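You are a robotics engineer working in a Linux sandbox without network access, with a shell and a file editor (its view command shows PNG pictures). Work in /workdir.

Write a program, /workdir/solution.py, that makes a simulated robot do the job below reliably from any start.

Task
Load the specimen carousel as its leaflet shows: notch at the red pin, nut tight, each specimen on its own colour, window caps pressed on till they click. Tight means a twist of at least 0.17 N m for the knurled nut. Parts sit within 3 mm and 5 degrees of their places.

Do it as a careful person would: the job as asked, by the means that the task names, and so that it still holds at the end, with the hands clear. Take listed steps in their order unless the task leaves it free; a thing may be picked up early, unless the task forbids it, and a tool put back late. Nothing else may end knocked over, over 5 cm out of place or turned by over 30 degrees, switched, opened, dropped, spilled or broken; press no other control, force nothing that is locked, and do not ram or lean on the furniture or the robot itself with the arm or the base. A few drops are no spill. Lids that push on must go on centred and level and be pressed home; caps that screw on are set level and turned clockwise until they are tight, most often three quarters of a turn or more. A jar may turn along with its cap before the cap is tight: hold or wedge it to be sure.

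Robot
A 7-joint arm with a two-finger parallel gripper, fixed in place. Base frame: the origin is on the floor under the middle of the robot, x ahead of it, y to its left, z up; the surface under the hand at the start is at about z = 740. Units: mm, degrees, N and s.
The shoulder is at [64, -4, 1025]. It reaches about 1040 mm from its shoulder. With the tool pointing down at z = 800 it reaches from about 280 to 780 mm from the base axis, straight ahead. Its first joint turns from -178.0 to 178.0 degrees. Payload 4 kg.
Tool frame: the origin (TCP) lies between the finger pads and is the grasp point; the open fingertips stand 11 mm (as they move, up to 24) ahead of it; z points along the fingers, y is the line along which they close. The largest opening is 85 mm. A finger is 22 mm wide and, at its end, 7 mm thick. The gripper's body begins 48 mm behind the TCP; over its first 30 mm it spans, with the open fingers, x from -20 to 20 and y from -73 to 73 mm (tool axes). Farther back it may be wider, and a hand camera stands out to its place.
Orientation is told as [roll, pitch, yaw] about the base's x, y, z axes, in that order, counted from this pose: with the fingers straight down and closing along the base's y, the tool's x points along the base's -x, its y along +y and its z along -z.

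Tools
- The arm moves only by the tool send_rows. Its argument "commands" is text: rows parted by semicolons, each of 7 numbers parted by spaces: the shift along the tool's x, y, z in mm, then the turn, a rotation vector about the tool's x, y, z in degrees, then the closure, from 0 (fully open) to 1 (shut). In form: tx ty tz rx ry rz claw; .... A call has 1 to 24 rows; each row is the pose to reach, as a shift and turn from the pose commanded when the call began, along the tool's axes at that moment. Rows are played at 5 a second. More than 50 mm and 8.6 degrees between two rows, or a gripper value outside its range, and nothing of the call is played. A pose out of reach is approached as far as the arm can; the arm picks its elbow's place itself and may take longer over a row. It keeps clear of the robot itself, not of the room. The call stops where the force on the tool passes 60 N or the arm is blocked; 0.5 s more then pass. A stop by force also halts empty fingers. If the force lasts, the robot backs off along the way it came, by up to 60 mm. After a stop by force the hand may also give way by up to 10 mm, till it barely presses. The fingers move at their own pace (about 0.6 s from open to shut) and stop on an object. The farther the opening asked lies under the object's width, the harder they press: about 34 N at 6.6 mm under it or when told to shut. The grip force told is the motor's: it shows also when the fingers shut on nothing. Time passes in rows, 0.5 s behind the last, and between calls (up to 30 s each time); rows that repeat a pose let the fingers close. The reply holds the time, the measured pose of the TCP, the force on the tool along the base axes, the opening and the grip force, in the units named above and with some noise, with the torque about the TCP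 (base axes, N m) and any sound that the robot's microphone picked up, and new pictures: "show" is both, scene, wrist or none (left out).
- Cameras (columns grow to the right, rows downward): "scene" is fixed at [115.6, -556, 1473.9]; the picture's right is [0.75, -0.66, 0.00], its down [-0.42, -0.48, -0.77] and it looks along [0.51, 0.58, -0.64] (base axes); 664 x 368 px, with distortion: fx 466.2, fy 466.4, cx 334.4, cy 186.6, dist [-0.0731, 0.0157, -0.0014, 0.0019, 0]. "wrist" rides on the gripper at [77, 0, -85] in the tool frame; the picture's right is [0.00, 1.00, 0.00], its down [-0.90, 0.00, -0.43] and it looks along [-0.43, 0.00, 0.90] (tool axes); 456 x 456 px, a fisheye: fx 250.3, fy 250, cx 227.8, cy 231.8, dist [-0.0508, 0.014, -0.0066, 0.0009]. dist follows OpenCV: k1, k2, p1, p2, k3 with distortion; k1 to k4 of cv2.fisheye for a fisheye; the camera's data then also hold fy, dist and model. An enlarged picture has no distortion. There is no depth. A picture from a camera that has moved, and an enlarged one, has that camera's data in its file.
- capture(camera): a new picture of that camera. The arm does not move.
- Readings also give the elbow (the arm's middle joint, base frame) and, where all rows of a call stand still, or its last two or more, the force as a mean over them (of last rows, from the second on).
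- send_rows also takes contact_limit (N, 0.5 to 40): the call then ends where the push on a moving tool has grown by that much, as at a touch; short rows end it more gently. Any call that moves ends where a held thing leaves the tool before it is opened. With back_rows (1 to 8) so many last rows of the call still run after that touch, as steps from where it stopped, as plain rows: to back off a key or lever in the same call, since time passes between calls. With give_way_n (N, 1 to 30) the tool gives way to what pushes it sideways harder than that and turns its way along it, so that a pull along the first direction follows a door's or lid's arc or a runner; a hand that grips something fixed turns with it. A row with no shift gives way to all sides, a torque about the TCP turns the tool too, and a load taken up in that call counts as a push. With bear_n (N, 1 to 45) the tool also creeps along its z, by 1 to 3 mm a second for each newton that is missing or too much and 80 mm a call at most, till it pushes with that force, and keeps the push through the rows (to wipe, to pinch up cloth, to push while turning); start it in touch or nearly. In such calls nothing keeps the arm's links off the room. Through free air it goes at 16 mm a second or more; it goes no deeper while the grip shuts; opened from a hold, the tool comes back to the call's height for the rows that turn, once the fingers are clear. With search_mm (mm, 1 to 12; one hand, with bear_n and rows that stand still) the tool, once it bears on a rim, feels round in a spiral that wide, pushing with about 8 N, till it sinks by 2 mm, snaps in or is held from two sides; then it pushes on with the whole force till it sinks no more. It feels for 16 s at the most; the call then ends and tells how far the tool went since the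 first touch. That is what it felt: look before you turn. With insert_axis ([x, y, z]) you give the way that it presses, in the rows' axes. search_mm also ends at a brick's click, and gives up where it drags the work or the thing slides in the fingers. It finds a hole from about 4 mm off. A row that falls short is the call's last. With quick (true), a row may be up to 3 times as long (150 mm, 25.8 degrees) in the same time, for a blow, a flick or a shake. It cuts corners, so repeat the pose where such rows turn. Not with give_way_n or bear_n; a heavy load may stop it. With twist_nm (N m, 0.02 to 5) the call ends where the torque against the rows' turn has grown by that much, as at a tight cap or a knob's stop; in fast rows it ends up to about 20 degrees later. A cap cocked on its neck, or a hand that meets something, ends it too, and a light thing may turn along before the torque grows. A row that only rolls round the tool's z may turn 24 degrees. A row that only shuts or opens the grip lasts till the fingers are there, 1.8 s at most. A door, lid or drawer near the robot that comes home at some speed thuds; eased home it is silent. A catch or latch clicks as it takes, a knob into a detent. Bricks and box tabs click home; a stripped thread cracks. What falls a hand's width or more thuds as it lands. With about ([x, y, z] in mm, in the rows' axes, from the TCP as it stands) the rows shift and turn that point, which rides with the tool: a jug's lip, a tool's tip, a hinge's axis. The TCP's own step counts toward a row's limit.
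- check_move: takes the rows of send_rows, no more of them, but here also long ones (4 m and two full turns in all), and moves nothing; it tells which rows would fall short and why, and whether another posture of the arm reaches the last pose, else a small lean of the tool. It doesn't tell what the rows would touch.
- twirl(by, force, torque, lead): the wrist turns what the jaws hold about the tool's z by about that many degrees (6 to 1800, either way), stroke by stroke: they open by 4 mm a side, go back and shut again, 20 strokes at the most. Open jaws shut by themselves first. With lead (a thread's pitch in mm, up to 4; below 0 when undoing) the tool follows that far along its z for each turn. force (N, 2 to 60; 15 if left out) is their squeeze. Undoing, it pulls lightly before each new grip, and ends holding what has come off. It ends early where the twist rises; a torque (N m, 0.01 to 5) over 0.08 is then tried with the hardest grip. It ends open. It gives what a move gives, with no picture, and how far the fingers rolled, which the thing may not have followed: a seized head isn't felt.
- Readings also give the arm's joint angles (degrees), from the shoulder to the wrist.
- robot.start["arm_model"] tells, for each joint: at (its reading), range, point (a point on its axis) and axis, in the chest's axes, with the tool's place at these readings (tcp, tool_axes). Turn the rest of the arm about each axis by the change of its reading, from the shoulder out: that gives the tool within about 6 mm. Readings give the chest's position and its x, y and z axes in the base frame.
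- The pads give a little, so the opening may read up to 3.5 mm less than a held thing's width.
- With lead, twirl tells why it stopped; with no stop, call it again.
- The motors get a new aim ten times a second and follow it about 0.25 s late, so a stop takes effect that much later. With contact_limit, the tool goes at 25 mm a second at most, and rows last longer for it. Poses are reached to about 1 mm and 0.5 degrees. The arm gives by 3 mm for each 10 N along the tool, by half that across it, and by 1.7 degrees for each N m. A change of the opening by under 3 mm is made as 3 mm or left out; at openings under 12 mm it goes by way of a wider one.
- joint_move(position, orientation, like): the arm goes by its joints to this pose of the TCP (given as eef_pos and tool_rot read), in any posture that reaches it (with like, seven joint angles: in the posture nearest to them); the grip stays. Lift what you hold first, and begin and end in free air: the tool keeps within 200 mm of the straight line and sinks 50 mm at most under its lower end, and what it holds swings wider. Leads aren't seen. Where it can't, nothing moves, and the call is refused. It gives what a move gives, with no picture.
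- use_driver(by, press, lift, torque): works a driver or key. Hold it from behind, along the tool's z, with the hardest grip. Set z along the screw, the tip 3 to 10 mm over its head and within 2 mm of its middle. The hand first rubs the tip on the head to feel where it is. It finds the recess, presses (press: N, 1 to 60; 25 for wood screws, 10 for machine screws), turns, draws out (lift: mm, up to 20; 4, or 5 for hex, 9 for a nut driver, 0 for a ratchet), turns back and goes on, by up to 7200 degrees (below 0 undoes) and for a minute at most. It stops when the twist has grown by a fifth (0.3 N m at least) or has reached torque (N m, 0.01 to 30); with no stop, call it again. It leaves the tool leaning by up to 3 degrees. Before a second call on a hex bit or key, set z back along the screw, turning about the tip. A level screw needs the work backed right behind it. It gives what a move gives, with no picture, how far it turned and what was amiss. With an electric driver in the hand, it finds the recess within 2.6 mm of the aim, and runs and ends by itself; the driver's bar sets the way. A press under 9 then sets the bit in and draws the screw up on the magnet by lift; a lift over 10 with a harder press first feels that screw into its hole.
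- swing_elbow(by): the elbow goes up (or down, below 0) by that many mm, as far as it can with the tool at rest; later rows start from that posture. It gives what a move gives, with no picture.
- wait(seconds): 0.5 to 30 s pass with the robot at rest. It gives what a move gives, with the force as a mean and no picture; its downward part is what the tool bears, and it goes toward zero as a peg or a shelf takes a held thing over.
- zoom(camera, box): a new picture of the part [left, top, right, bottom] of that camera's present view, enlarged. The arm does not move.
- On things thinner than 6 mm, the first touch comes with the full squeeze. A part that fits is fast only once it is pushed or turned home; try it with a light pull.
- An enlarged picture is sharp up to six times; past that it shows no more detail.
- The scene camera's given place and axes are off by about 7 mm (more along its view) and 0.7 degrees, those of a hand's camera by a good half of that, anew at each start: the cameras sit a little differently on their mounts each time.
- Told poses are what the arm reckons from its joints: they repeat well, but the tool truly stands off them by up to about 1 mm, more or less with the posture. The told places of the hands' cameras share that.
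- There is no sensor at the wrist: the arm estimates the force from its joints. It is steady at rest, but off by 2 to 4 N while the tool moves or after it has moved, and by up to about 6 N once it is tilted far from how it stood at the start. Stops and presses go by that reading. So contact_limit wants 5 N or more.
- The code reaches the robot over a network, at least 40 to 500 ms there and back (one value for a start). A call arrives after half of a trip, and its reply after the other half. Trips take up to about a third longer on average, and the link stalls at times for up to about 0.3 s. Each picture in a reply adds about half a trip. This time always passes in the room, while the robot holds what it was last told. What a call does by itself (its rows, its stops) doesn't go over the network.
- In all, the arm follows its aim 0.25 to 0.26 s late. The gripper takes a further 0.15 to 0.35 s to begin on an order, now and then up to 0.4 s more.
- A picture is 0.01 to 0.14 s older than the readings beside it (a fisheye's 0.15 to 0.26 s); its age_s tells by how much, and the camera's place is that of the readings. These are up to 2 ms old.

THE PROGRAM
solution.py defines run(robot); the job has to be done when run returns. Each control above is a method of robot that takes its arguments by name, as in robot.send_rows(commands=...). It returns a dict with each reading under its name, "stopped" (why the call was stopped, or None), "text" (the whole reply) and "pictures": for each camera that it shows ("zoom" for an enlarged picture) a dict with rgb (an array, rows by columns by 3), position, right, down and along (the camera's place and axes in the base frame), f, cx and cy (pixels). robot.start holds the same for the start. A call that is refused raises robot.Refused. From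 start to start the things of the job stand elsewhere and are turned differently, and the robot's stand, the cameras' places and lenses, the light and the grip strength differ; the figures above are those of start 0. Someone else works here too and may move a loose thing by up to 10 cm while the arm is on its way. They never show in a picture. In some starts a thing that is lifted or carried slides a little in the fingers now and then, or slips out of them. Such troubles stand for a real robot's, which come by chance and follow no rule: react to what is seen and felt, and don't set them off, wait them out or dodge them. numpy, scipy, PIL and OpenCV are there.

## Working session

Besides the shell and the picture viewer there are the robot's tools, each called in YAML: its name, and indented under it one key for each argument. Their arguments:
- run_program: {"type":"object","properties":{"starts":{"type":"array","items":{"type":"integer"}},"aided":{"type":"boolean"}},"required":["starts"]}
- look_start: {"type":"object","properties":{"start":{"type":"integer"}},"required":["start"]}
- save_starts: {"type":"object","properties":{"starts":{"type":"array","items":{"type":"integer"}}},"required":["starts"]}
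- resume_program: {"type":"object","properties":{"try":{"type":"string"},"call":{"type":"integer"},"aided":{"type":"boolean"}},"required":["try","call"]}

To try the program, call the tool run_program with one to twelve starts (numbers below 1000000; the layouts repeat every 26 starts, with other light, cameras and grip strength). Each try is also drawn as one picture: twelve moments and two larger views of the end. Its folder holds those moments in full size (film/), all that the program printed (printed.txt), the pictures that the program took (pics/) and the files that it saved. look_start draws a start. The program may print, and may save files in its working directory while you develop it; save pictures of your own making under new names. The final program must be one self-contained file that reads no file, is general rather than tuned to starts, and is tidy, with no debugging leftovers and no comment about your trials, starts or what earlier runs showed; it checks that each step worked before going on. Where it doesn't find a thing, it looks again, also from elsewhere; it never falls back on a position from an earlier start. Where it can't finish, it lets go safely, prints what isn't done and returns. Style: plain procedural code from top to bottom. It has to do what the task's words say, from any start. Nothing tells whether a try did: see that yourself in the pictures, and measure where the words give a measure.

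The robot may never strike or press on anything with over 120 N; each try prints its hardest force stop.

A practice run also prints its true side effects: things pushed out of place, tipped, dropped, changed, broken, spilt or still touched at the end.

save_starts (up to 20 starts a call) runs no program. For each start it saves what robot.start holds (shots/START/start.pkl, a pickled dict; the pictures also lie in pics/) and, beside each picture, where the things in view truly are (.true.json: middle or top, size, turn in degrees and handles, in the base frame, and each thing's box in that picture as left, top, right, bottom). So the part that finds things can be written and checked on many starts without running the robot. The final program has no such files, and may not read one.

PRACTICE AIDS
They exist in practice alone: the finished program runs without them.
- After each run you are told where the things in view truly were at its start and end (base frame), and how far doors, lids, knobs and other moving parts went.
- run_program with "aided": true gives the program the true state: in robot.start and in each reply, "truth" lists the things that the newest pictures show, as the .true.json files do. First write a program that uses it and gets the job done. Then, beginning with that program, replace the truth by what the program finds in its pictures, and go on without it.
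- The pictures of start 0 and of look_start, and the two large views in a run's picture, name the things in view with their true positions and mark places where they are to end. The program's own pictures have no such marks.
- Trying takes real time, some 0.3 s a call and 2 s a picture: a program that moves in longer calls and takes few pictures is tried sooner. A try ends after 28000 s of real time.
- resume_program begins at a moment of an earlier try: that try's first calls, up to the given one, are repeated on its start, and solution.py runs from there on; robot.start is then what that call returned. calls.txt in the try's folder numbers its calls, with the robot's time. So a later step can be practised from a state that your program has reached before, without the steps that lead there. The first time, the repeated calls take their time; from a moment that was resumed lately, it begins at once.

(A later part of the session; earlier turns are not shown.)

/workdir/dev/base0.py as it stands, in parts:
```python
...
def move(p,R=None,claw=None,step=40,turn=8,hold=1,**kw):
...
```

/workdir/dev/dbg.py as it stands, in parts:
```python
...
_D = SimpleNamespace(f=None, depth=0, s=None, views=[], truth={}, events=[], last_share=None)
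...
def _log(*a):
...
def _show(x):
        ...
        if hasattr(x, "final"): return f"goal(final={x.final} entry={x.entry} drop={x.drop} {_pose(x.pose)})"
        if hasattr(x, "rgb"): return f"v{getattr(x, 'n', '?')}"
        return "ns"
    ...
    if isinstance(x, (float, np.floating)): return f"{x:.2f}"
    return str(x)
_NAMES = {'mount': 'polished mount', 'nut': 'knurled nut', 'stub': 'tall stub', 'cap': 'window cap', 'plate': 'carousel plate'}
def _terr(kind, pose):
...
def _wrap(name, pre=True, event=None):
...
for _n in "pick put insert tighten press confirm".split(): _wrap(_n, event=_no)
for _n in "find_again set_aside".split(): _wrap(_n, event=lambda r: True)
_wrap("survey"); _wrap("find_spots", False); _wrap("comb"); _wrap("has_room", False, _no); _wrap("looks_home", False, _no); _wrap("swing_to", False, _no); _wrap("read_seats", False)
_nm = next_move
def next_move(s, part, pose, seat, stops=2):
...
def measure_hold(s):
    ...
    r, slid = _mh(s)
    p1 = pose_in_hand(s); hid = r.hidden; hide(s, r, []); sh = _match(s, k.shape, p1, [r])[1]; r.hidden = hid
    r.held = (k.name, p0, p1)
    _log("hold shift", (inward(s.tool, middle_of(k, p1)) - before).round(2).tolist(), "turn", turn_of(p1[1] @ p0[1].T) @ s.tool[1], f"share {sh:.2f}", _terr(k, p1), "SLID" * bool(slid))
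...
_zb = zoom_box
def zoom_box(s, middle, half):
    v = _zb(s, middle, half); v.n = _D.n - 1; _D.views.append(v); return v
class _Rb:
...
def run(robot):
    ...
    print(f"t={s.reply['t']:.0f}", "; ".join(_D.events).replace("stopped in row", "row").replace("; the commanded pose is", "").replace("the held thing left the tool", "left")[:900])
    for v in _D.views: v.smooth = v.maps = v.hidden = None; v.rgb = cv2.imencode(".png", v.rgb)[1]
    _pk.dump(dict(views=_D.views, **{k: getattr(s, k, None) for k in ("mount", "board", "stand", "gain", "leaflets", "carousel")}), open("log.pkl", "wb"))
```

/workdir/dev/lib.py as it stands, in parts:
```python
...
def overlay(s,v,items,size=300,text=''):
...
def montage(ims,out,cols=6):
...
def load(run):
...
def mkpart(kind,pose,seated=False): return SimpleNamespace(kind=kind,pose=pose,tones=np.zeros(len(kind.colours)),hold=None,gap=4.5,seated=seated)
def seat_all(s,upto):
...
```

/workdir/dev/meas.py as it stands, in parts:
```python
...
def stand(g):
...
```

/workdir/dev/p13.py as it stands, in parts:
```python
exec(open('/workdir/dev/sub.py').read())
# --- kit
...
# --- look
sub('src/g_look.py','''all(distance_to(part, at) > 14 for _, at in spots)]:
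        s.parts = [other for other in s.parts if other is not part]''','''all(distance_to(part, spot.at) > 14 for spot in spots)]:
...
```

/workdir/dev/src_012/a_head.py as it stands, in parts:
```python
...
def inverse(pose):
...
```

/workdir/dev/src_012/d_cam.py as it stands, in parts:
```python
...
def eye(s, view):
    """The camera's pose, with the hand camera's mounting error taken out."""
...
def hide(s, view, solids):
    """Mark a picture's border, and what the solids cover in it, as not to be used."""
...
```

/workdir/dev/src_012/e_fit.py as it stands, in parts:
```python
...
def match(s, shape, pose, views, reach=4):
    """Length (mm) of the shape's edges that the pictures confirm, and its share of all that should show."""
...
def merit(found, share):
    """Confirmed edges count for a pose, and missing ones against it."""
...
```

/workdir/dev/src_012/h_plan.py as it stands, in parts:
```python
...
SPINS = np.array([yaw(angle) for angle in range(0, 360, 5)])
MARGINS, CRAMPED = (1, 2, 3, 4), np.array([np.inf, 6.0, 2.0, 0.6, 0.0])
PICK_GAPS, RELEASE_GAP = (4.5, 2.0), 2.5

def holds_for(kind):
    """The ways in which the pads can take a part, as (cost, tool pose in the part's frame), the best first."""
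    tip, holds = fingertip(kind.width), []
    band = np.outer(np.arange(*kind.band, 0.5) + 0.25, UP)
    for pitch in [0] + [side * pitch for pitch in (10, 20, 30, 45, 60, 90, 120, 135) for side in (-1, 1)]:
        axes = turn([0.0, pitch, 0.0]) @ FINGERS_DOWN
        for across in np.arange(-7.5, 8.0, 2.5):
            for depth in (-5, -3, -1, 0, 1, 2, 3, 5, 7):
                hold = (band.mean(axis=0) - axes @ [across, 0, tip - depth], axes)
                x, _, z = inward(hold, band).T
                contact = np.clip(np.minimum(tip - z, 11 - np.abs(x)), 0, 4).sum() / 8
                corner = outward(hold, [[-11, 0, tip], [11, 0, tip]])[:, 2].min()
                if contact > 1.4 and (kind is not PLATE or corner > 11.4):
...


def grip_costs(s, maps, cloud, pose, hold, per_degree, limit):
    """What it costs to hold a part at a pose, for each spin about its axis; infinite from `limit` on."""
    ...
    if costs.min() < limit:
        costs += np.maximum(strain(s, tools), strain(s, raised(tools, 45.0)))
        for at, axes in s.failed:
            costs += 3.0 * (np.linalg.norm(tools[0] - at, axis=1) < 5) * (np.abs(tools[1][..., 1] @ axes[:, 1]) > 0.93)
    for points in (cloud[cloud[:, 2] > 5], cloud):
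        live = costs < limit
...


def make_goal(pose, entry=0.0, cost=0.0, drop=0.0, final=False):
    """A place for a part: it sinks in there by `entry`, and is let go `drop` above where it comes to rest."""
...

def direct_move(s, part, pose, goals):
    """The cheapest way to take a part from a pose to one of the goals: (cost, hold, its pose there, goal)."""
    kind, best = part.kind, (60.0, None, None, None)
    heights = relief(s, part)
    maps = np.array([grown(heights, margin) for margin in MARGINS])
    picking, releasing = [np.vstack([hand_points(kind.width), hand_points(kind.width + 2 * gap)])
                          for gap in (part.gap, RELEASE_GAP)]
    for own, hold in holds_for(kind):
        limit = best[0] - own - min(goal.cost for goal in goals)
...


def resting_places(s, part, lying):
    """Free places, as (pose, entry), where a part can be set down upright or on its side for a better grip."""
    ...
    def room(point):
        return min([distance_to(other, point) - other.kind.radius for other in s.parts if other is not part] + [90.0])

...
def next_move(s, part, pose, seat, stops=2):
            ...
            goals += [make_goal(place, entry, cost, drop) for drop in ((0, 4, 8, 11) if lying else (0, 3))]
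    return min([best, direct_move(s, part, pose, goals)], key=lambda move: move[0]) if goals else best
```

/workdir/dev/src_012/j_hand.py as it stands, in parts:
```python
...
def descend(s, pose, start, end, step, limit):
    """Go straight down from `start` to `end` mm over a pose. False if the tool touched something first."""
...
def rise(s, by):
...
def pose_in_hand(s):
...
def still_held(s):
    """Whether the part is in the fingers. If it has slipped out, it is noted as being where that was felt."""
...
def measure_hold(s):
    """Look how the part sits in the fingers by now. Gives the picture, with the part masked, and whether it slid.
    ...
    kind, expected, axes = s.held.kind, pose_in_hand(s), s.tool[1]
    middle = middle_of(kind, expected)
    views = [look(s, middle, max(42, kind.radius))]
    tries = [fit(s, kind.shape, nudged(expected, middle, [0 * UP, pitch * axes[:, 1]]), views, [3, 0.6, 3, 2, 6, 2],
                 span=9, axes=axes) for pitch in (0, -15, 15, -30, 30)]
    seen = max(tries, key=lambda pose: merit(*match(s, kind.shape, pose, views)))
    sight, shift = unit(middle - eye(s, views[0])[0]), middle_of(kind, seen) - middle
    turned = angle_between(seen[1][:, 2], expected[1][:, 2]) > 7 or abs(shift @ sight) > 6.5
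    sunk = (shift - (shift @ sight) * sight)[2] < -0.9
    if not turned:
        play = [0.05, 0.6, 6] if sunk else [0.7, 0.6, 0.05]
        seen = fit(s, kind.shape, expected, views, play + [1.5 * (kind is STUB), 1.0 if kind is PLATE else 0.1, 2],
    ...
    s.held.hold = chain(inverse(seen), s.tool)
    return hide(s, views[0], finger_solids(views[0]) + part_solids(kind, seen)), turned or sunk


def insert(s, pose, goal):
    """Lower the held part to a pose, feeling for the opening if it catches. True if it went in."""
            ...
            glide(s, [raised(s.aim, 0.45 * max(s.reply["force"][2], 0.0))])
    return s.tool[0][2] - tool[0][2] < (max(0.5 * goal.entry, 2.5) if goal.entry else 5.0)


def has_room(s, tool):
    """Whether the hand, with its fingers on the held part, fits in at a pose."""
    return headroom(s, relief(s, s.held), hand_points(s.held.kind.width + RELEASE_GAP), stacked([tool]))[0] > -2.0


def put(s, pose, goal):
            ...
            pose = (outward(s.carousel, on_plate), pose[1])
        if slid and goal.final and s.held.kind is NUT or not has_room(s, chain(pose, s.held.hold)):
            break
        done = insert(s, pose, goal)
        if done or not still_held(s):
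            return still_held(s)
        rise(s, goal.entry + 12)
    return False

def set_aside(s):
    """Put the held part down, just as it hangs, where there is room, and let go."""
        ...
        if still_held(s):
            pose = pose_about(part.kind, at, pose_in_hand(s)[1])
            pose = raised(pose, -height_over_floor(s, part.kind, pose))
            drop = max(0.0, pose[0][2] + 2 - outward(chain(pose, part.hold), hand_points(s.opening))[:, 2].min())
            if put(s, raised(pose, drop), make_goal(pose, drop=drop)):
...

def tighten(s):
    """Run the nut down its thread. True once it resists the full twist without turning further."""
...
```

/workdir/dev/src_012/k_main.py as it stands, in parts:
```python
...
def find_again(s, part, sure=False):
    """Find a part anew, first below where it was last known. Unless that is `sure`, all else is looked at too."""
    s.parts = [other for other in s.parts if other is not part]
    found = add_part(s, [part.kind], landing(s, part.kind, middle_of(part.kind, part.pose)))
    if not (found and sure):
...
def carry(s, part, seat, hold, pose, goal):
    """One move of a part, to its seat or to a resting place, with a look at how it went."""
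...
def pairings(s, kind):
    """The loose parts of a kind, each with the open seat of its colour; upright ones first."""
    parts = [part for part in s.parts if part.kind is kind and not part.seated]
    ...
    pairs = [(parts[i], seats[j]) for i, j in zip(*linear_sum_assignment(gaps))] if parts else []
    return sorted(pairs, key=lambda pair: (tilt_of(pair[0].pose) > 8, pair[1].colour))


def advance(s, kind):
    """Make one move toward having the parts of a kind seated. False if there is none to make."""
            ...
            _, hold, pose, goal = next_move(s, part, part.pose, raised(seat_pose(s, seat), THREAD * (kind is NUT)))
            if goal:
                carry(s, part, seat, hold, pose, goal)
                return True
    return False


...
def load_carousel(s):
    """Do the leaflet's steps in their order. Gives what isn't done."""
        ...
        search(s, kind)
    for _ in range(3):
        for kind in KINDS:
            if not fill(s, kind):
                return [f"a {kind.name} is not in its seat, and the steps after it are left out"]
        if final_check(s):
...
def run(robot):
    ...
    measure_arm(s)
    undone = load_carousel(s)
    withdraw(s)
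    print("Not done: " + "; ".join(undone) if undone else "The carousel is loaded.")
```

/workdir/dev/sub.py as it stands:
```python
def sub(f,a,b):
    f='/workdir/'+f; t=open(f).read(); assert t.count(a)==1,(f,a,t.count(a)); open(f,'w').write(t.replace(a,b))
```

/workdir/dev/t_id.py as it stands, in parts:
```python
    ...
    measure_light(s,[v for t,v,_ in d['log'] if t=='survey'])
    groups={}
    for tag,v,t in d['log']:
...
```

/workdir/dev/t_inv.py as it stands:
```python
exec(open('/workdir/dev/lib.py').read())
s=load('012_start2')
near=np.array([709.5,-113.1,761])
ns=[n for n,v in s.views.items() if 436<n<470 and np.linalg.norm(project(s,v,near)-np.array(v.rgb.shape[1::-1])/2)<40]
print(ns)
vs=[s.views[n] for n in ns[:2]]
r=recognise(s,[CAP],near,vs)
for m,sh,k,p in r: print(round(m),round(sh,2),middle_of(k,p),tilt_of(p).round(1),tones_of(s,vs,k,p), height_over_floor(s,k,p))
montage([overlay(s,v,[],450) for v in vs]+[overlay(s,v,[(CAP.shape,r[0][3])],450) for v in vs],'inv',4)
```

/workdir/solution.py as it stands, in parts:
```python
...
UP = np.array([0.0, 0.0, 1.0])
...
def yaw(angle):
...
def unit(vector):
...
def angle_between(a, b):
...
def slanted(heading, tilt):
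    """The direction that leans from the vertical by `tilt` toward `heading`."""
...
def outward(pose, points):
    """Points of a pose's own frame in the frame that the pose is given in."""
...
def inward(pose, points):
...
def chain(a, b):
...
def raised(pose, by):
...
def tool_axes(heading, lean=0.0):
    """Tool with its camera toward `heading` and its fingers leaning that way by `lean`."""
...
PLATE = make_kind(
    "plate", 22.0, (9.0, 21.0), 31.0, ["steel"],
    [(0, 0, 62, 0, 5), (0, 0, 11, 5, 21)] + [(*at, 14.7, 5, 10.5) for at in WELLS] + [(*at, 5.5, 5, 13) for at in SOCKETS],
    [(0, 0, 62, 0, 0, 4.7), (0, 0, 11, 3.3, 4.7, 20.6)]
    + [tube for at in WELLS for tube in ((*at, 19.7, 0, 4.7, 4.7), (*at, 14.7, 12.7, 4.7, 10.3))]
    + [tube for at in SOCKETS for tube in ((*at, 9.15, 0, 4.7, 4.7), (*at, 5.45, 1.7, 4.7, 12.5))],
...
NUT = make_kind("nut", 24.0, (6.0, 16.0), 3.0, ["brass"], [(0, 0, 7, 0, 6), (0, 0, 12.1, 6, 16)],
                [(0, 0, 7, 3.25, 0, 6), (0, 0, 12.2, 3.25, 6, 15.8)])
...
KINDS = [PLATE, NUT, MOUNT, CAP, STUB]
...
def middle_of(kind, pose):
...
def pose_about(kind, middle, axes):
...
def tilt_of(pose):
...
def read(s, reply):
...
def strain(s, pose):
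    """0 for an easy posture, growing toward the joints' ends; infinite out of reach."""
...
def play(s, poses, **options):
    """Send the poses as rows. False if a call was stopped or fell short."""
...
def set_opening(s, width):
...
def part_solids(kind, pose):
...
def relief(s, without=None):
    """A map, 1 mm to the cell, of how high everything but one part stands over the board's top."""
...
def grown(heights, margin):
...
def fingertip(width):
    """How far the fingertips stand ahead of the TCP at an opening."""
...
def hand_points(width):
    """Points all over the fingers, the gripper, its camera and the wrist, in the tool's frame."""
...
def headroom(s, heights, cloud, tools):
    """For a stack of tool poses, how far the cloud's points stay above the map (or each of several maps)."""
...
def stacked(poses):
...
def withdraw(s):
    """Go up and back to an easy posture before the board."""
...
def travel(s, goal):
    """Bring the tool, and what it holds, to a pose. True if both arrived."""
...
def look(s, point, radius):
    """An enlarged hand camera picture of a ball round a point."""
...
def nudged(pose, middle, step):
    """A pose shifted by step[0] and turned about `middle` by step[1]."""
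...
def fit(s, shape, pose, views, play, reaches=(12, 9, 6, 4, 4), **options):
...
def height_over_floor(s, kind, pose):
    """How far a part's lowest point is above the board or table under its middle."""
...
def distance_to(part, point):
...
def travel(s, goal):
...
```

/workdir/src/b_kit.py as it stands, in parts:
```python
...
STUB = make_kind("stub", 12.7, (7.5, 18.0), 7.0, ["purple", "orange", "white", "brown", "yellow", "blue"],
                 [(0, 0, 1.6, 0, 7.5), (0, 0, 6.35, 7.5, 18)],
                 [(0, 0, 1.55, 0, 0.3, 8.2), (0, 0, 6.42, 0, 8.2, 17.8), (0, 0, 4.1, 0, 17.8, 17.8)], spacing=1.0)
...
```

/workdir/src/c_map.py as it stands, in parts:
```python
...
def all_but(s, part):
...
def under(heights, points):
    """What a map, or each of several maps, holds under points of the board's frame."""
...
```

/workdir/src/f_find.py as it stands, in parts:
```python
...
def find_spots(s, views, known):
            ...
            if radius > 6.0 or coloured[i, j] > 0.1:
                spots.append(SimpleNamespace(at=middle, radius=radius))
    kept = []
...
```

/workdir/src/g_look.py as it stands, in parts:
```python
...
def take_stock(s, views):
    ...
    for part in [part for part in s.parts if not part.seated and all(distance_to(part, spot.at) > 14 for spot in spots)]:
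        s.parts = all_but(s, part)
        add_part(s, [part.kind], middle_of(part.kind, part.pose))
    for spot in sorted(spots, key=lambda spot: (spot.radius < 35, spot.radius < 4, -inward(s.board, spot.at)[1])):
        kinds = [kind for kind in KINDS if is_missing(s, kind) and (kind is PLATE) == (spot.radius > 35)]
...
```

```bash
cd /workdir && cat > dev/p13b.py <<'E'
exec(open('/workdir/dev/sub.py').read())
sub('src/h_plan.py','''def holds_for(kind):''','''def band_of(kind):
    return np.outer(np.arange(*kind.band, 0.5) + 0.25, UP)


def pad_contact(kind, hold):
    """How well the pads cover each point of a part's band."""
    x, _, z = inward(hold, band_of(kind)).T
    return np.clip(np.minimum(fingertip(kind.width) - z, 11 - np.abs(x)), 0, 4)


def holds_for(kind):''')
sub('src/h_plan.py','''    band = np.outer(np.arange(*kind.band, 0.5) + 0.25, UP)
    for pitch in [0] + [side * pitch for pitch in (10, 20, 30, 45, 60, 90, 120, 135) for side in (-1, 1)]:''','''    for pitch in [0, 180] + [side * pitch for pitch in (10, 20, 30, 45, 60, 90, 120, 135, 155) for side in (-1, 1)]:''')
sub('src/h_plan.py','''        for across in np.arange(-7.5, 8.0, 2.5):''','''        for across in np.arange(-10.0, 10.5, 2.5):''')
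sub('src/h_plan.py','''                hold = (band.mean(axis=0) - axes @ [across, 0, tip - depth], axes)
                x, _, z = inward(hold, band).T
                contact = np.clip(np.minimum(tip - z, 11 - np.abs(x)), 0, 4).sum() / 8
''','''                hold = (np.mean(kind.band) * UP - axes @ [across, 0, tip - depth], axes)
                contact = pad_contact(kind, hold).sum() / 8
''')
sub('src/h_plan.py','''def direct_move(s, part, pose, goals):''','''def margin_maps(s, part):
    heights = relief(s, all_but(s, part))
    return np.array([grown(heights, margin) for margin in MARGINS])


def finger_sweep(kind, gap):
    return np.vstack([hand_points(kind.width), hand_points(kind.width + 2 * gap)])


def direct_move(s, part, pose, goals):''')
sub('src/h_plan.py','''    heights = relief(s, part)
    maps = np.array([grown(heights, margin) for margin in MARGINS])
    picking, releasing = [np.vstack([hand_points(kind.width), hand_points(kind.width + 2 * gap)])
                          for gap in (part.gap, RELEASE_GAP)]
''','''    maps, picking, releasing = margin_maps(s, part), finger_sweep(kind, part.gap), finger_sweep(kind, RELEASE_GAP)
''')
sub('src/h_plan.py','for other in s.parts if other is not part] + [90.0])','for other in all_but(s, part)] + [90.0])')
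sub('src/h_plan.py','''    return min([best, direct_move(s, part, pose, goals)], key=lambda move: move[0]) if goals else best
''','''    return min([best, direct_move(s, part, pose, goals)], key=lambda move: move[0]) if goals else best


def set_down(s, kind, at, axes):
    """The pose of a part that is turned this way and just touches the board or table at a place."""
    pose = pose_about(kind, at, axes)
    return raised(pose, -height_over_floor(s, kind, pose))


def clearing_move(s, part):
    """A move that only brings a part, as it lies, to a free place."""
    places = [pose[0] for pose, _ in resting_places(s, part, True) if distance_to(part, pose[0]) > 40]
    goals = [make_goal(set_down(s, part.kind, at, yaw(spin) @ part.pose[1]), drop=drop)
             for at in places[::2] for spin in (0, 90, 180, 270) for drop in (0, 4)]
    return direct_move(s, part, part.pose, goals) if goals else (np.inf, None, None, None)


def drag_stroke(s, part):
    """A pose with the shut fingertips on a part's top, and the way from there to open ground. None without room."""
    heights, body = relief(s, all_but(s, part)), np.vstack(part_solids(part.kind, part.pose))
    top = body[body[:, 2] > body[:, 2].max() - 0.5].mean(axis=0)
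    clutter = cv2.GaussianBlur(np.clip(heights - inward(s.board, body)[:, 2].min() - 2, 0, 20), (0, 0), 15)

    def hindrance(way):
        path = stacked([(part.pose[0] + length * way, part.pose[1]) for length in (0, 4, 8, 12, 16)])
        gaps = np.minimum(headroom(s, heights, part.kind.filling, path), 0)
        return under(clutter, inward(s.board, top + 25 * way)) + (gaps[0] - gaps.min()) + way @ unit(top - s.shoulder)

    grips = [(top - axes @ [x, y, fingertip(0.0)], axes) for heading in range(0, 360, 15) for lean in (0, 20, -20, 40)
             for axes in [tool_axes(heading, lean)] for x in (-8, 0, 8) for y in (-4, 0, 4)]
    tools, hand = stacked(grips), hand_points(0.0)
    costs = strain(s, raised(tools, 30.0)) + angle_between(tools[1][..., 2], -UP) / 10 + setbacks(s, tools)
    for way in sorted([slanted(heading, 90) for heading in range(0, 360, 15)], key=hindrance):
        rooms = [headroom(s, grown(heights, 1), hand, (tools[0] + length * way, tools[1])) for length in (0, 10, 20, 30)]
        total = np.where(np.min(rooms, axis=0) > -0.6, costs, np.inf) + (tools[0] - top) @ way / 4
        if np.isfinite(total.min()):
            return grips[total.argmin()], way
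    return None
''')
sub('src/h_plan.py','''def grip_costs(s, maps''','''def setbacks(s, tools):
    """A surcharge on each of a stack of tool poses for every grip like it that has failed."""
    return sum(3.0 * (np.linalg.norm(tools[0] - at, axis=1) < 5) * (np.abs(tools[1][..., 1] @ axes[:, 1]) > 0.93)
               for at, axes in s.failed)


def grip_costs(s, maps''')
sub('src/h_plan.py','''strain(s, raised(tools, 45.0)))
        for at, axes in s.failed:
            costs += 3.0 * (np.linalg.norm(tools[0] - at, axis=1) < 5) * (np.abs(tools[1][..., 1] @ axes[:, 1]) > 0.93)
''','''strain(s, raised(tools, 45.0))) + setbacks(s, tools)
''')
# --- hand
sub('src/j_hand.py','''    middle = middle_of(kind, expected)
    views = [look(s, middle, max(42, kind.radius))]
    tries = [fit(s, kind.shape, nudged(expected, middle, [0 * UP, pitch * axes[:, 1]]), views,''','''    middle = middle_of(kind, expected)
    pivot = outward(expected, np.average(band_of(kind), axis=0, weights=pad_contact(kind, s.held.hold) + 1e-6))
    views = [look(s, middle, max(42, kind.radius))]
    tries = [fit(s, kind.shape, nudged(expected, pivot, [0 * UP, pitch * axes[:, 1]]), views,''')
sub('src/j_hand.py','''    turned = angle_between(seen[1][:, 2], expected[1][:, 2]) > 7 or abs(shift @ sight) > 6.5
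    sunk = (shift - (shift @ sight) * sight)[2] < -0.9
    if not turned:
''','''    turned, far = angle_between(seen[1][:, 2], expected[1][:, 2]) > 7, abs(shift @ sight) > 6.5
    sunk = (shift - (shift @ sight) * sight)[2] < -0.9
    if turned and not far:
        seen = (seen[0] + (pivot - outward(seen, inward(expected, pivot))) @ sight * sight, seen[1])
    elif not far:
''')
sub('src/j_hand.py','turned or sunk\n','turned or far or sunk\n')
sub('src/j_hand.py','''    return s.tool[0][2] - tool[0][2] < (max(0.5 * goal.entry, 2.5) if goal.entry else 5.0)
''','''    off = s.tool[0] - tool[0]
    return off[2] < (max(0.5 * goal.entry, 2.5) if goal.entry else 5.0) and np.linalg.norm(off[:2]) < 5.5
''')
sub('src/j_hand.py','''    return headroom(s, relief(s, s.held), hand_points(s.held.kind.width + RELEASE_GAP), stacked([tool]))[0] > -2.0
''','''    hand = hand_points(s.held.kind.width + RELEASE_GAP)
    return headroom(s, relief(s, all_but(s, s.held)), hand, stacked([tool]))[0] > -2.0


def best_spin(s, pose):
    """The pose of a round part, turned about its axis so that the hand has most room. None if it has none."""
    maps, hand = margin_maps(s, s.held), finger_sweep(s.held.kind, RELEASE_GAP / 2)
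    costs = grip_costs(s, maps, hand, pose, s.held.hold, 1 / 6, 60.0)
    return (pose[0], pose[1] @ SPINS[costs.argmin()]) if np.isfinite(costs.min()) else None
''')
sub('src/j_hand.py','''    for _ in range(3):
        if not travel(s, raised(chain(pose, s.held.hold), goal.entry + 12)):
            break
''','''    for _ in range(4):
        if not pose or not travel(s, raised(chain(pose, s.held.hold), goal.entry + 12)):
            break
''')
sub('src/j_hand.py','''        if slid and goal.final and s.held.kind is NUT or not has_room(s, chain(pose, s.held.hold)):
            break
        done = insert(s, pose, goal)
        if done or not still_held(s):
            return still_held(s)
        rise(s, goal.entry + 12)
''','''        if slid and goal.final and s.held.kind is NUT:
            break
        if not has_room(s, chain(pose, s.held.hold)):
            pose = s.held.kind is not PLATE and best_spin(s, pose)
        elif insert(s, pose, goal) or not still_held(s):
            return still_held(s)
        else:
            rise(s, goal.entry + 12)
''')
sub('src/j_hand.py','''            pose = pose_about(part.kind, at, pose_in_hand(s)[1])
            pose = raised(pose, -height_over_floor(s, part.kind, pose))
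''','''            pose = set_down(s, part.kind, at, pose_in_hand(s)[1])
''')
sub('src/j_hand.py','''def tighten(s):''','''def drag(s, tool, way):
    """Set the shut fingertips lightly on what is under them and draw it along."""
    set_opening(s, 0.0)
    s.failed.append(tool)
    if travel(s, raised(tool, 15)):
        descend(s, tool, 15, -6, 1.5, 5)
        play(s, [(s.aim[0] - 2.0 * UP + length * way, s.aim[1]) for length in range(0, 31, 3)], contact_limit=20)
        s.aim = s.tool
        rise(s, 30)


def tighten(s):''')
# --- main
sub('src/k_main.py','''    s.parts = [other for other in s.parts if other is not part]
''','''    s.parts = all_but(s, part)
''')
sub('src/k_main.py','''each with the open seat of its colour; upright ones first."""''','''each with the open seat of its colour; those on the stand first, then upright ones."""''')
sub('src/k_main.py','''key=lambda pair: (tilt_of(pair[0].pose) > 8, pair[1].colour))''','''key=lambda pair: (distance_to(pair[0], s.stand[0]) > 62, tilt_of(pair[0].pose) > 8, pair[1].colour))''')
sub('src/k_main.py','''            if goal:
                carry(s, part, seat, hold, pose, goal)
                return True
    return False
''','''            if goal:
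                carry(s, part, seat, hold, pose, goal)
                return True
    return any(free_up(s, part, seat) for part, seat in pairings(s, kind))
''')
sub('src/k_main.py','''def advance(s, kind):''','''def free_up(s, part, seat):
    """Get a part out of a place from which there is no way to its seat. False if it can't be reached."""
    _, hold, pose, goal = clearing_move(s, part)
    stroke = None if goal else drag_stroke(s, part)
    if goal:
        carry(s, part, seat, hold, pose, goal)
    elif stroke:
        drag(s, *stroke)
        find_again(s, part, True)
    return bool(goal or stroke)


def advance(s, kind):''')
sub('src/k_main.py','''    undone = load_carousel(s)
    withdraw(s)
''','''    try:
        undone = load_carousel(s)
    except robot.Refused as refusal:
        undone = [f"the robot refused a move ({refusal}), and the rest is left out"]
        s.aim = s.tool
        if s.held:
            set_aside(s)
    withdraw(s)
''')
# --- debug
sub('dev/dbg.py','''    v = _zb(s, middle, half); v.n = _D.n - 1; _D.views.append(v); return v''','''    v = _zb(s, middle, half); v.n = _D.n - 1; c = SimpleNamespace(**vars(v)); c.hidden = None; c.rgb = cv2.imencode(".png", v.rgb)[1]; v.copy = c; _D.views.append(c); return v''')
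sub('dev/dbg.py','''    for v in _D.views: v.smooth = v.maps = v.hidden = None; v.rgb = cv2.imencode(".png", v.rgb)[1]
''','')
sub('dev/dbg.py','r.held = (k.name, p0, p1)','r.copy.held = (k.name, p0, p1)')
sub('dev/dbg.py','"find_again set_aside".split()','"find_again set_aside drag best_spin free_up".split()')
sub('dev/dbg.py','''        if hasattr(x, "rgb")''','''        if hasattr(x, "at"): return f"spot(r{x.radius:.0f} {inward(_D.s.board, x.at)[:2].round()})"
        if hasattr(x, "rgb")''')
sub('dev/dbg.py','''    return str(x)
''','''    return "array" if isinstance(x, np.ndarray) and x.size > 9 else str(x)
''')
sub('dev/dbg.py','_wrap("find_spots", False); ','')
sub('dev/dbg.py','_nm = next_move','''_fs = find_spots
def find_spots(s, views, known):
    r = _fs(s, views, known); _log("spots", " ".join(_show(x) for x in r[:30])); return r
_nm = next_move''')
E
python dev/p13b.py && python dev/build.py && python -c "exec(open('/workdir/solution.py').read()); print([len(k.filling) for k in KINDS])" && python dev/t_inv.py && python dev/t_id.py | cut -c1-150
```

```text
[630, 1712, 2169, 640, 1370]
[453, 455]
208 0.87 [ 709.66 -113.17  761.14] 178.8 [0.17 0.17 0.17] -1.2051351122170115
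208 0.87 [ 709.66 -113.17  761.14] 178.8 [0.17 0.17 0.17] -1.2049076922045132
79 0.67 [ 710.43 -113.03  761.36] 171.8 [0.18 0.18 0.18] -2.9220595397605607
24 0.59 [ 709.96 -113.29  761.51] 169.4 [0.17 0.17 0.17] -3.3891238035494866
20 0.58 [ 710.2  -113.58  762.58] 165.5 [0.16 0.16 0.16] -3.2674072377016654
7 0.56 [ 710.28 -113.17  762.11] 166.8 [0.16 0.16 0.16] -3.425222358733109
3 0.55 [ 709.64 -113.19  761.02] 0.4 [0.17 0.17 0.17] -1.0934113887059396Traceback (most recent call last):
  File "/workdir/dev/t_id.py", line 14, in <module>
    p=identify(s,[k],np.array(t['centre'])+rng.normal(0,2,3),vs)
  File "/workdir/src/f_find.py", line 161, in identify
    if tones.min() < 0.4 and could_rest(s, kind, pose):
                             ~~~~~~~~~~^^^^^^^^^^^^^^^
  File "/workdir/src/f_find.py", line 149, in could_rest
    buried = on_board[:, 2] < under(relief(s, []), on_board) - 1.0
                                    ~~~~~~^^^^^^^
  File "/workdir/src/c_map.py", line 34, in relief
    heights = np.clip((MAP_X[:, None] - s.leaflets + 3) * 1.9 - BOARD_THICK, -BOARD_THICK, 260).astype(np.float32)
                                        ^^^^^^^^^^
AttributeError: 'types.SimpleNamespace' object has no attribute 'leaflets'
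```

```bash
cd /workdir && sed -i 's/^    groups={}/    groups={}; s.leaflets=np.full(len(MAP_Y),190.0)/' dev/t_id.py && python dev/t_id.py | cut -c1-130 | awk '{print $1,$2,$3,$4,$5,$6,$7,$8,$9,$10}' | column -c 200; cat > dev/t_fp.py <<'E'
exec(open('/workdir/dev/lib.py').read())
s=load('012_start4'); seat_all(s,range(10))
# false white stub in the empty socket
for ns,near in (([412,414,416,418],[633.8,-2.1,793.9]),([555,557],[640.9,-4.7,795]),([555,557],[641,-4.7,784])):
    vs=[s.views[n] for n in ns if n in s.views]
    near=np.array(near); print(ns,len(vs),identify(s,[STUB],near,vs))
    for m,sh,k,p in recognise(s,[STUB],near,vs)[:3]: print('   ',round(m),round(sh,2),inward(s.board,p[0]),tilt_of(p).round(),could_rest(s,k,p))
for n in (420,563): 
    vs=[s.views[k] for k in range(n,n+11,2)]
    print([(round(x.radius),inward(s.board,x.at)[:2].round().tolist()) for x in find_spots(s,vs,s.parts)])
s=load('012_start2'); seat_all(s,[0,1,2,3,4,5,6])
for n in (425,):
    vs=[s.views[k] for k in range(n,n+11,2)]
    print([(round(x.radius),inward(s.board,x.at)[:2].round().tolist()) for x in find_spots(s,vs,s.parts)])
vs=[s.views[k] for k in sorted(s.views) if 460<k<481]; print([v.n for v in vs])
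print([(round(x.radius),inward(s.board,x.at)[:2].round().tolist()) for x in find_spots(s,vs,s.parts)])
E
python dev/t_fp.py
```

```text
[412, 414, 416, 418] 4 None
    18 0.65 [-19.33  50.73  23.24] 31.0 False
    14 0.64 [-18.88  45.96  21.79] 23.0 False
    11 0.6 [-12.67  50.93  23.06] 20.0 False
[555, 557] 2 None
    17 0.76 [-12.27  45.43  43.05] 179.0 False
    15 0.7 [-11.41  49.64  22.65] 17.0 False
    15 0.78 [-16.8   47.33  20.36] 17.0 False
[555, 557] 2 None
    17 0.81 [-13.27  54.85  22.19] 33.0 False
    15 0.66 [-6.62 46.73 23.72] 22.0 False
    12 0.73 [-17.27  47.22  20.81] 19.0 False
[(11, [0.0, -74.0]), (11, [24.0, -76.0]), (8, [-2.0, 72.0]), (8, [5.0, -110.0]), (7, [-35.0, -63.0]), (7, [-20.0, -348.0]), (6, [83.0, -85.0]), (6, [-107.0, 89.0])]
[(21, [-27.0, -83.0]), (9, [25.0, -77.0]), (9, [-3.0, 72.0]), (7, [-130.0, -72.0]), (6, [-14.0, 167.0])]
[(19, [57.0, -111.0]), (11, [-4.0, -73.0]), (11, [25.0, -73.0]), (9, [12.0, 78.0]), (7, [-36.0, -62.0]), (7, [-68.0, -184.0]), (7, [15.0, 92.0]), (7, [-174.0, -248.0]), (6, [-52.0, -244.0]), (6, [-183.0, -192.0]), (6, [156.0, -121.0])]
[461, 463, 465, 467, 469, 471, 473, 475, 477, 479]
[(18, [58.0, -110.0]), (7, [11.0, 68.0]), (7, [-176.0, -247.0]), (7, [-72.0, -187.0]), (7, [15.0, 90.0]), (6, [-185.0, -191.0]), (6, [-36.0, -60.0]), (6, [-55.0, -247.0]), (6, [156.0, -120.0])]bash: column: command not found
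```

```bash
cd /workdir && python - <<'E'
exec(open('/workdir/dev/sub.py').read())
sub('src/f_find.py','SimpleNamespace(at=middle, radius=radius)','SimpleNamespace(at=middle, radius=radius, faint=radius < 4 or coloured[i, j] < 0.1)')
sub('src/g_look.py','(spot.radius < 35, spot.radius < 4, -inward','(spot.radius < 35, spot.faint, -inward')
E
python dev/t_id.py > /tmp/id.txt; wc -l < /tmp/id.txt; grep none /tmp/id.txt; cat > dev/t_turn.py <<'E'
exec(open('/workdir/dev/lib.py').read())
s=load('012_start4'); seat_all(s,range(10))
v=[v for n,v in s.views.items() if hasattr(v,'held') and 540<n<546][0]
name,p0,p1=v.held
s.tool=v.tool; s.opening=v.opening; s.held=mkpart(STUB,p0); s.held.hold=chain(inverse(p0),v.tool)
look=lambda *a:v
truth=middle_of(STUB,p1)-[1.5,-2.2,-0.7]+[1.3,0.5,0]
measure_hold(s); print(middle_of(STUB,p1)-truth, middle_of(STUB,pose_in_hand(s))-truth)
E
python dev/t_turn.py
```

```text
33
[ 0.2 -2.7 -0.7] [ 0.16 -2.36  1.18]
```

```bash
cd /workdir && cat >> dev/t_turn.py <<'E'
hide(s,v,[])
print(v.tool[1], unit(middle_of(STUB,p1)-eye(s,v)[0]))
tr=(p1[0]+truth-middle_of(STUB,p1),p1[1])
montage([overlay(s,v,[(STUB.shape,p)],600) for p in (p0,p1,tr)],'turn',3)
E
python dev/t_turn.py
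```

```text
[ 0.2 -2.7 -0.7] [ 0.16 -2.36  1.18]
[[ 0.06 -1.    0.05]
 [-0.7  -0.08 -0.71]
 [ 0.71  0.   -0.7 ]] [ 0.03 -0.2  -0.98]
```

View /workdir/pics/turn.png

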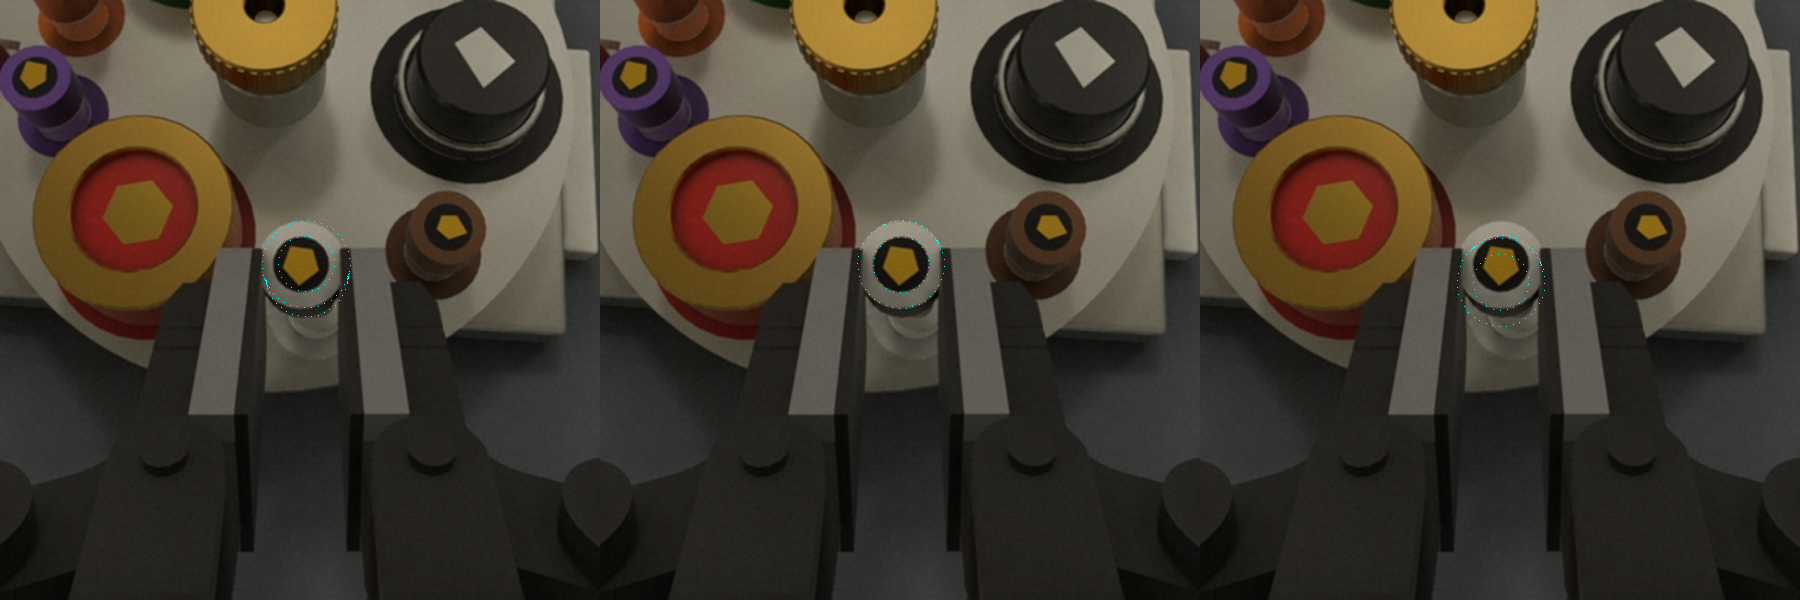

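```bash
cd /workdir && cat > dev/t_hold2.py <<'E'
exec(open('/workdir/dev/lib.py').read())
K={k.name:k for k in KINDS}
for run in sys.argv[1:]:
    s=load(run); s.seats=[]
    for n,v in s.views.items():
        if not hasattr(v,'held'): continue
        name,p0,p1=v.held; kind=K[name]; axes=v.tool[1]; views=[v]
        out=[]
        for fake_turn in (0,12,-12,25):
            pivot=outward(p0,np.average(band_of(kind),axis=0,weights=pad_contact(kind,chain(inverse(p0),v.tool))+1e-6))
            ex=nudged(p0,pivot,[0*UP,fake_turn*axes[:,1]])
            tries=[fit(s,kind.shape,nudged(ex,pivot,[0*UP,p*axes[:,1]]),views,[3,.6,3,2,6,2],span=9,axes=axes) for p in (0,-15,15,-30,30)]
            free=max(tries,key=lambda p:merit(*match(s,kind.shape,p,views)))
            plain=fit(s,kind.shape,ex,views,[3,.6,3,1.5,0.1,2],span=9,axes=axes)
            a,b=match(s,kind.shape,plain,views),match(s,kind.shape,free,views)
            out.append(f"{a[0]:3.0f}/{a[1]:.2f} {b[0]:3.0f}/{b[1]:.2f} t{angle_between(free[1][:,2],p0[1][:,2]):2.0f}")
        print(run[4:],n,name[:4],f"{angle_between(unit(eye(s,v)[0]-p0[0]),p0[1][:,2]):3.0f}",' | '.join(out))
E
ls runs/011_start0; python dev/t_hold2.py 012_start4 012_start35 012_start2 | cut -c6-
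```

```text
calls.txt
film
film.png
log.pkl
pics
printed.txt
solution.py
trace.txt
4 110 plat  34 1735/0.93 1732/0.93 t 1 | 1082/0.65 1728/0.93 t 1 | 1295/0.69 1731/0.93 t 1 | 764/0.50 1730/0.93 t 1
4 131 nut  36  90/0.98  91/0.97 t 4 |  63/0.69  91/0.97 t 3 |  77/0.77  91/0.97 t 4 |  54/0.55  91/0.97 t 3
4 157 moun  34  88/0.97  90/0.99 t 4 |  63/0.74  90/0.99 t 4 |  71/0.78  90/0.99 t 4 |  48/0.62  90/0.99 t 4
4 174 moun  34  92/0.98  94/0.99 t 1 |  68/0.75  94/0.99 t 1 |  67/0.76  91/0.96 t 4 |  53/0.64  94/0.99 t 1
4 191 moun  34  85/0.95  88/0.97 t 4 |  63/0.75  88/0.97 t 4 |  67/0.77  88/0.97 t 4 |  46/0.60  88/0.97 t 4
4 230 cap  25 253/0.93 265/0.94 t 1 | 161/0.61 265/0.94 t 1 | 210/0.72 262/0.94 t 1 | 146/0.66 265/0.94 t 1
4 290 cap  25 257/0.93 264/0.94 t 1 | 166/0.61 265/0.94 t 1 | 217/0.74 262/0.94 t 1 | 146/0.63 265/0.94 t 1
4 312 cap  21 259/0.94 266/0.96 t 1 | 234/0.85 265/0.95 t 1 | 150/0.63 266/0.96 t 1 | 181/0.83 264/0.95 t 1
4 351 cap  34 229/0.91 242/0.95 t 2 | 140/0.65 239/0.93 t 3 | 158/0.56 241/0.95 t 1 | 108/0.55 239/0.93 t 3
4 373 stub  34  67/0.96  68/0.97 t 2 |  63/0.88  67/0.96 t 1 |  53/0.77  68/0.97 t 2 |  57/0.79  68/0.97 t 2
4 390 stub  24  61/0.97  62/0.97 t 2 |  54/0.81  62/0.98 t 1 |  46/0.73  62/0.97 t 2 |  51/0.78  62/0.98 t 2
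4 448 stub  34  61/0.98  60/0.98 t 1 |  51/0.81  60/0.98 t 1 |  43/0.71  60/0.98 t 2 |  50/0.77  60/0.98 t 1
4 504 stub  34  66/0.96  66/0.96 t 1 |  60/0.83  66/0.97 t 1 |  51/0.74  66/0.96 t 1 |  49/0.69  66/0.97 t 1
4 521 stub 173  56/0.94  53/0.97 t 3 |  51/0.88  53/0.96 t 3 |  44/0.76  55/0.95 t 1 |  35/0.61  54/0.96 t 3
4 544 stub  10  65/0.99  68/0.99 t15 |  53/0.99  68/0.99 t15 |  53/0.88  68/0.99 t 7 |  59/0.83  67/0.99 t15
4 591 stub  64  60/0.92  60/0.92 t 1 |  58/0.89  60/0.92 t 1 |  44/0.69  60/0.92 t 1 |  41/0.80  60/0.91 t 1
35 113 plat  32 1757/0.94 1759/0.94 t 0 | 1075/0.63 1759/0.94 t 0 | 1303/0.69 1759/0.94 t 1 | 762/0.50 1759/0.94 t 0
35 134 nut  34  92/0.98  92/0.97 t 3 |  63/0.69  92/0.98 t 0 |  76/0.77  92/0.97 t 3 |  54/0.55  92/0.97 t 3
35 160 moun  33  87/0.99  87/0.99 t 1 |  62/0.76  87/0.99 t 1 |  64/0.77  87/0.99 t 1 |  45/0.65  87/0.99 t 1
35 177 moun  33  86/0.99  87/0.99 t 0 |  66/0.77  87/0.99 t 0 |  65/0.75  84/0.97 t 4 |  53/0.69  87/0.99 t 0
35 228 moun  32  82/0.93  88/0.98 t 4 |  60/0.74  87/0.99 t 4 |  64/0.76  87/0.99 t 4 |  51/0.65  87/0.98 t 4
35 245 cap  33 234/0.91 245/0.94 t 2 | 155/0.69 243/0.93 t 3 | 168/0.59 244/0.94 t 2 | 128/0.61 243/0.93 t 3
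35 267 cap  33 229/0.93 234/0.93 t 1 | 147/0.68 234/0.94 t 1 | 164/0.59 234/0.94 t 1 | 113/0.56 233/0.93 t 1
35 289 cap  32 239/0.93 245/0.95 t 1 | 164/0.72 244/0.94 t 2 | 167/0.59 246/0.95 t 1 |  99/0.54 244/0.94 t 2
35 311 stub  32  58/0.97  58/0.97 t 0 |  51/0.83  58/0.97 t 0 |  44/0.77  58/0.97 t 0 |  49/0.79  58/0.97 t 1
35 328 stub  32  62/0.99  62/0.99 t 0 |  55/0.83  62/0.99 t 0 |  46/0.76  62/0.99 t 0 |  48/0.72  62/0.99 t 0
35 330 stub  32  62/1.00  62/1.00 t 0 |  50/0.77  62/1.00 t 0 |  47/0.76  62/1.00 t 0 |  40/0.62  62/1.00 t 0
35 358 stub  32  59/0.99  59/1.00 t 2 |  54/0.85  60/1.00 t 1 |  46/0.76  59/1.00 t 1 |  49/0.79  60/1.00 t 1
35 407 stub  25  60/0.97  60/0.97 t 2 |  53/0.84  60/0.97 t 1 |  44/0.71  60/0.97 t 1 |  44/0.72  60/0.97 t 1
35 463 stub 121  44/0.83  44/0.83 t 1 |  37/0.70  43/0.82 t 2 |  42/0.78  44/0.83 t 0 |  39/0.71  44/0.83 t 0
35 484 stub  63  64/0.94  64/0.96 t 1 |  65/0.87  69/0.93 t 6 |  46/0.69  64/0.96 t 1 |  54/0.82  69/0.93 t 5
35 539 stub 122  52/0.94  53/0.94 t 4 |  40/0.77  53/0.95 t 4 |  44/0.80  52/0.94 t 2 |  41/0.72  53/0.94 t 4
35 562 stub  63  64/0.97  63/0.98 t 0 |  53/0.85  63/0.98 t 1 |  45/0.68  63/0.98 t 1 |  38/0.75  63/0.98 t 1
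2 86 plat  32 1739/0.94 1740/0.94 t 0 | 1117/0.66 1740/0.94 t 0 | 1294/0.68 1740/0.94 t 0 | 772/0.50 1739/0.94 t 0
2 200 nut  21  99/0.98  96/0.98 t 1 | 105/0.91 106/0.91 t12 |  65/0.70  97/0.98 t 1 |  79/0.87 106/0.91 t12
2 217 nut  34  88/0.96  92/0.97 t 5 |  59/0.64  91/0.97 t 4 |  78/0.82  92/0.97 t 4 |  53/0.54  91/0.97 t 4
2 243 moun  33  90/0.99  88/0.99 t 5 |  64/0.75  90/0.99 t 4 |  71/0.78  90/0.99 t 4 |  52/0.67  91/0.99 t 0
2 260 moun  33  88/0.99  88/0.99 t 0 |  62/0.76  88/0.99 t 0 |  67/0.76  87/0.97 t 4 |  49/0.68  88/0.99 t 0
2 317 moun  52  68/0.92  70/0.94 t 2 |  53/0.69  70/0.94 t 2 |  55/0.71  70/0.94 t 2 |  50/0.61  70/0.94 t 2
2 340 moun  22  77/1.00  79/1.00 t 4 |  74/0.78  78/1.00 t 4 |  56/0.72  80/0.99 t 3 |  31/0.62  79/1.00 t 4
2 357 moun  32  76/0.94  80/0.98 t 4 |  53/0.70  80/0.98 t 4 |  60/0.75  80/0.98 t 4 |  45/0.66  80/0.98 t 4
2 374 cap  32 232/0.92 235/0.93 t 1 | 145/0.66 238/0.94 t 2 | 160/0.57 236/0.93 t 1 | 115/0.56 238/0.94 t 2
2 396 cap  33 234/0.92 235/0.93 t 0 | 146/0.65 244/0.95 t 1 | 160/0.57 242/0.93 t 4 | 114/0.56 245/0.94 t 3
```

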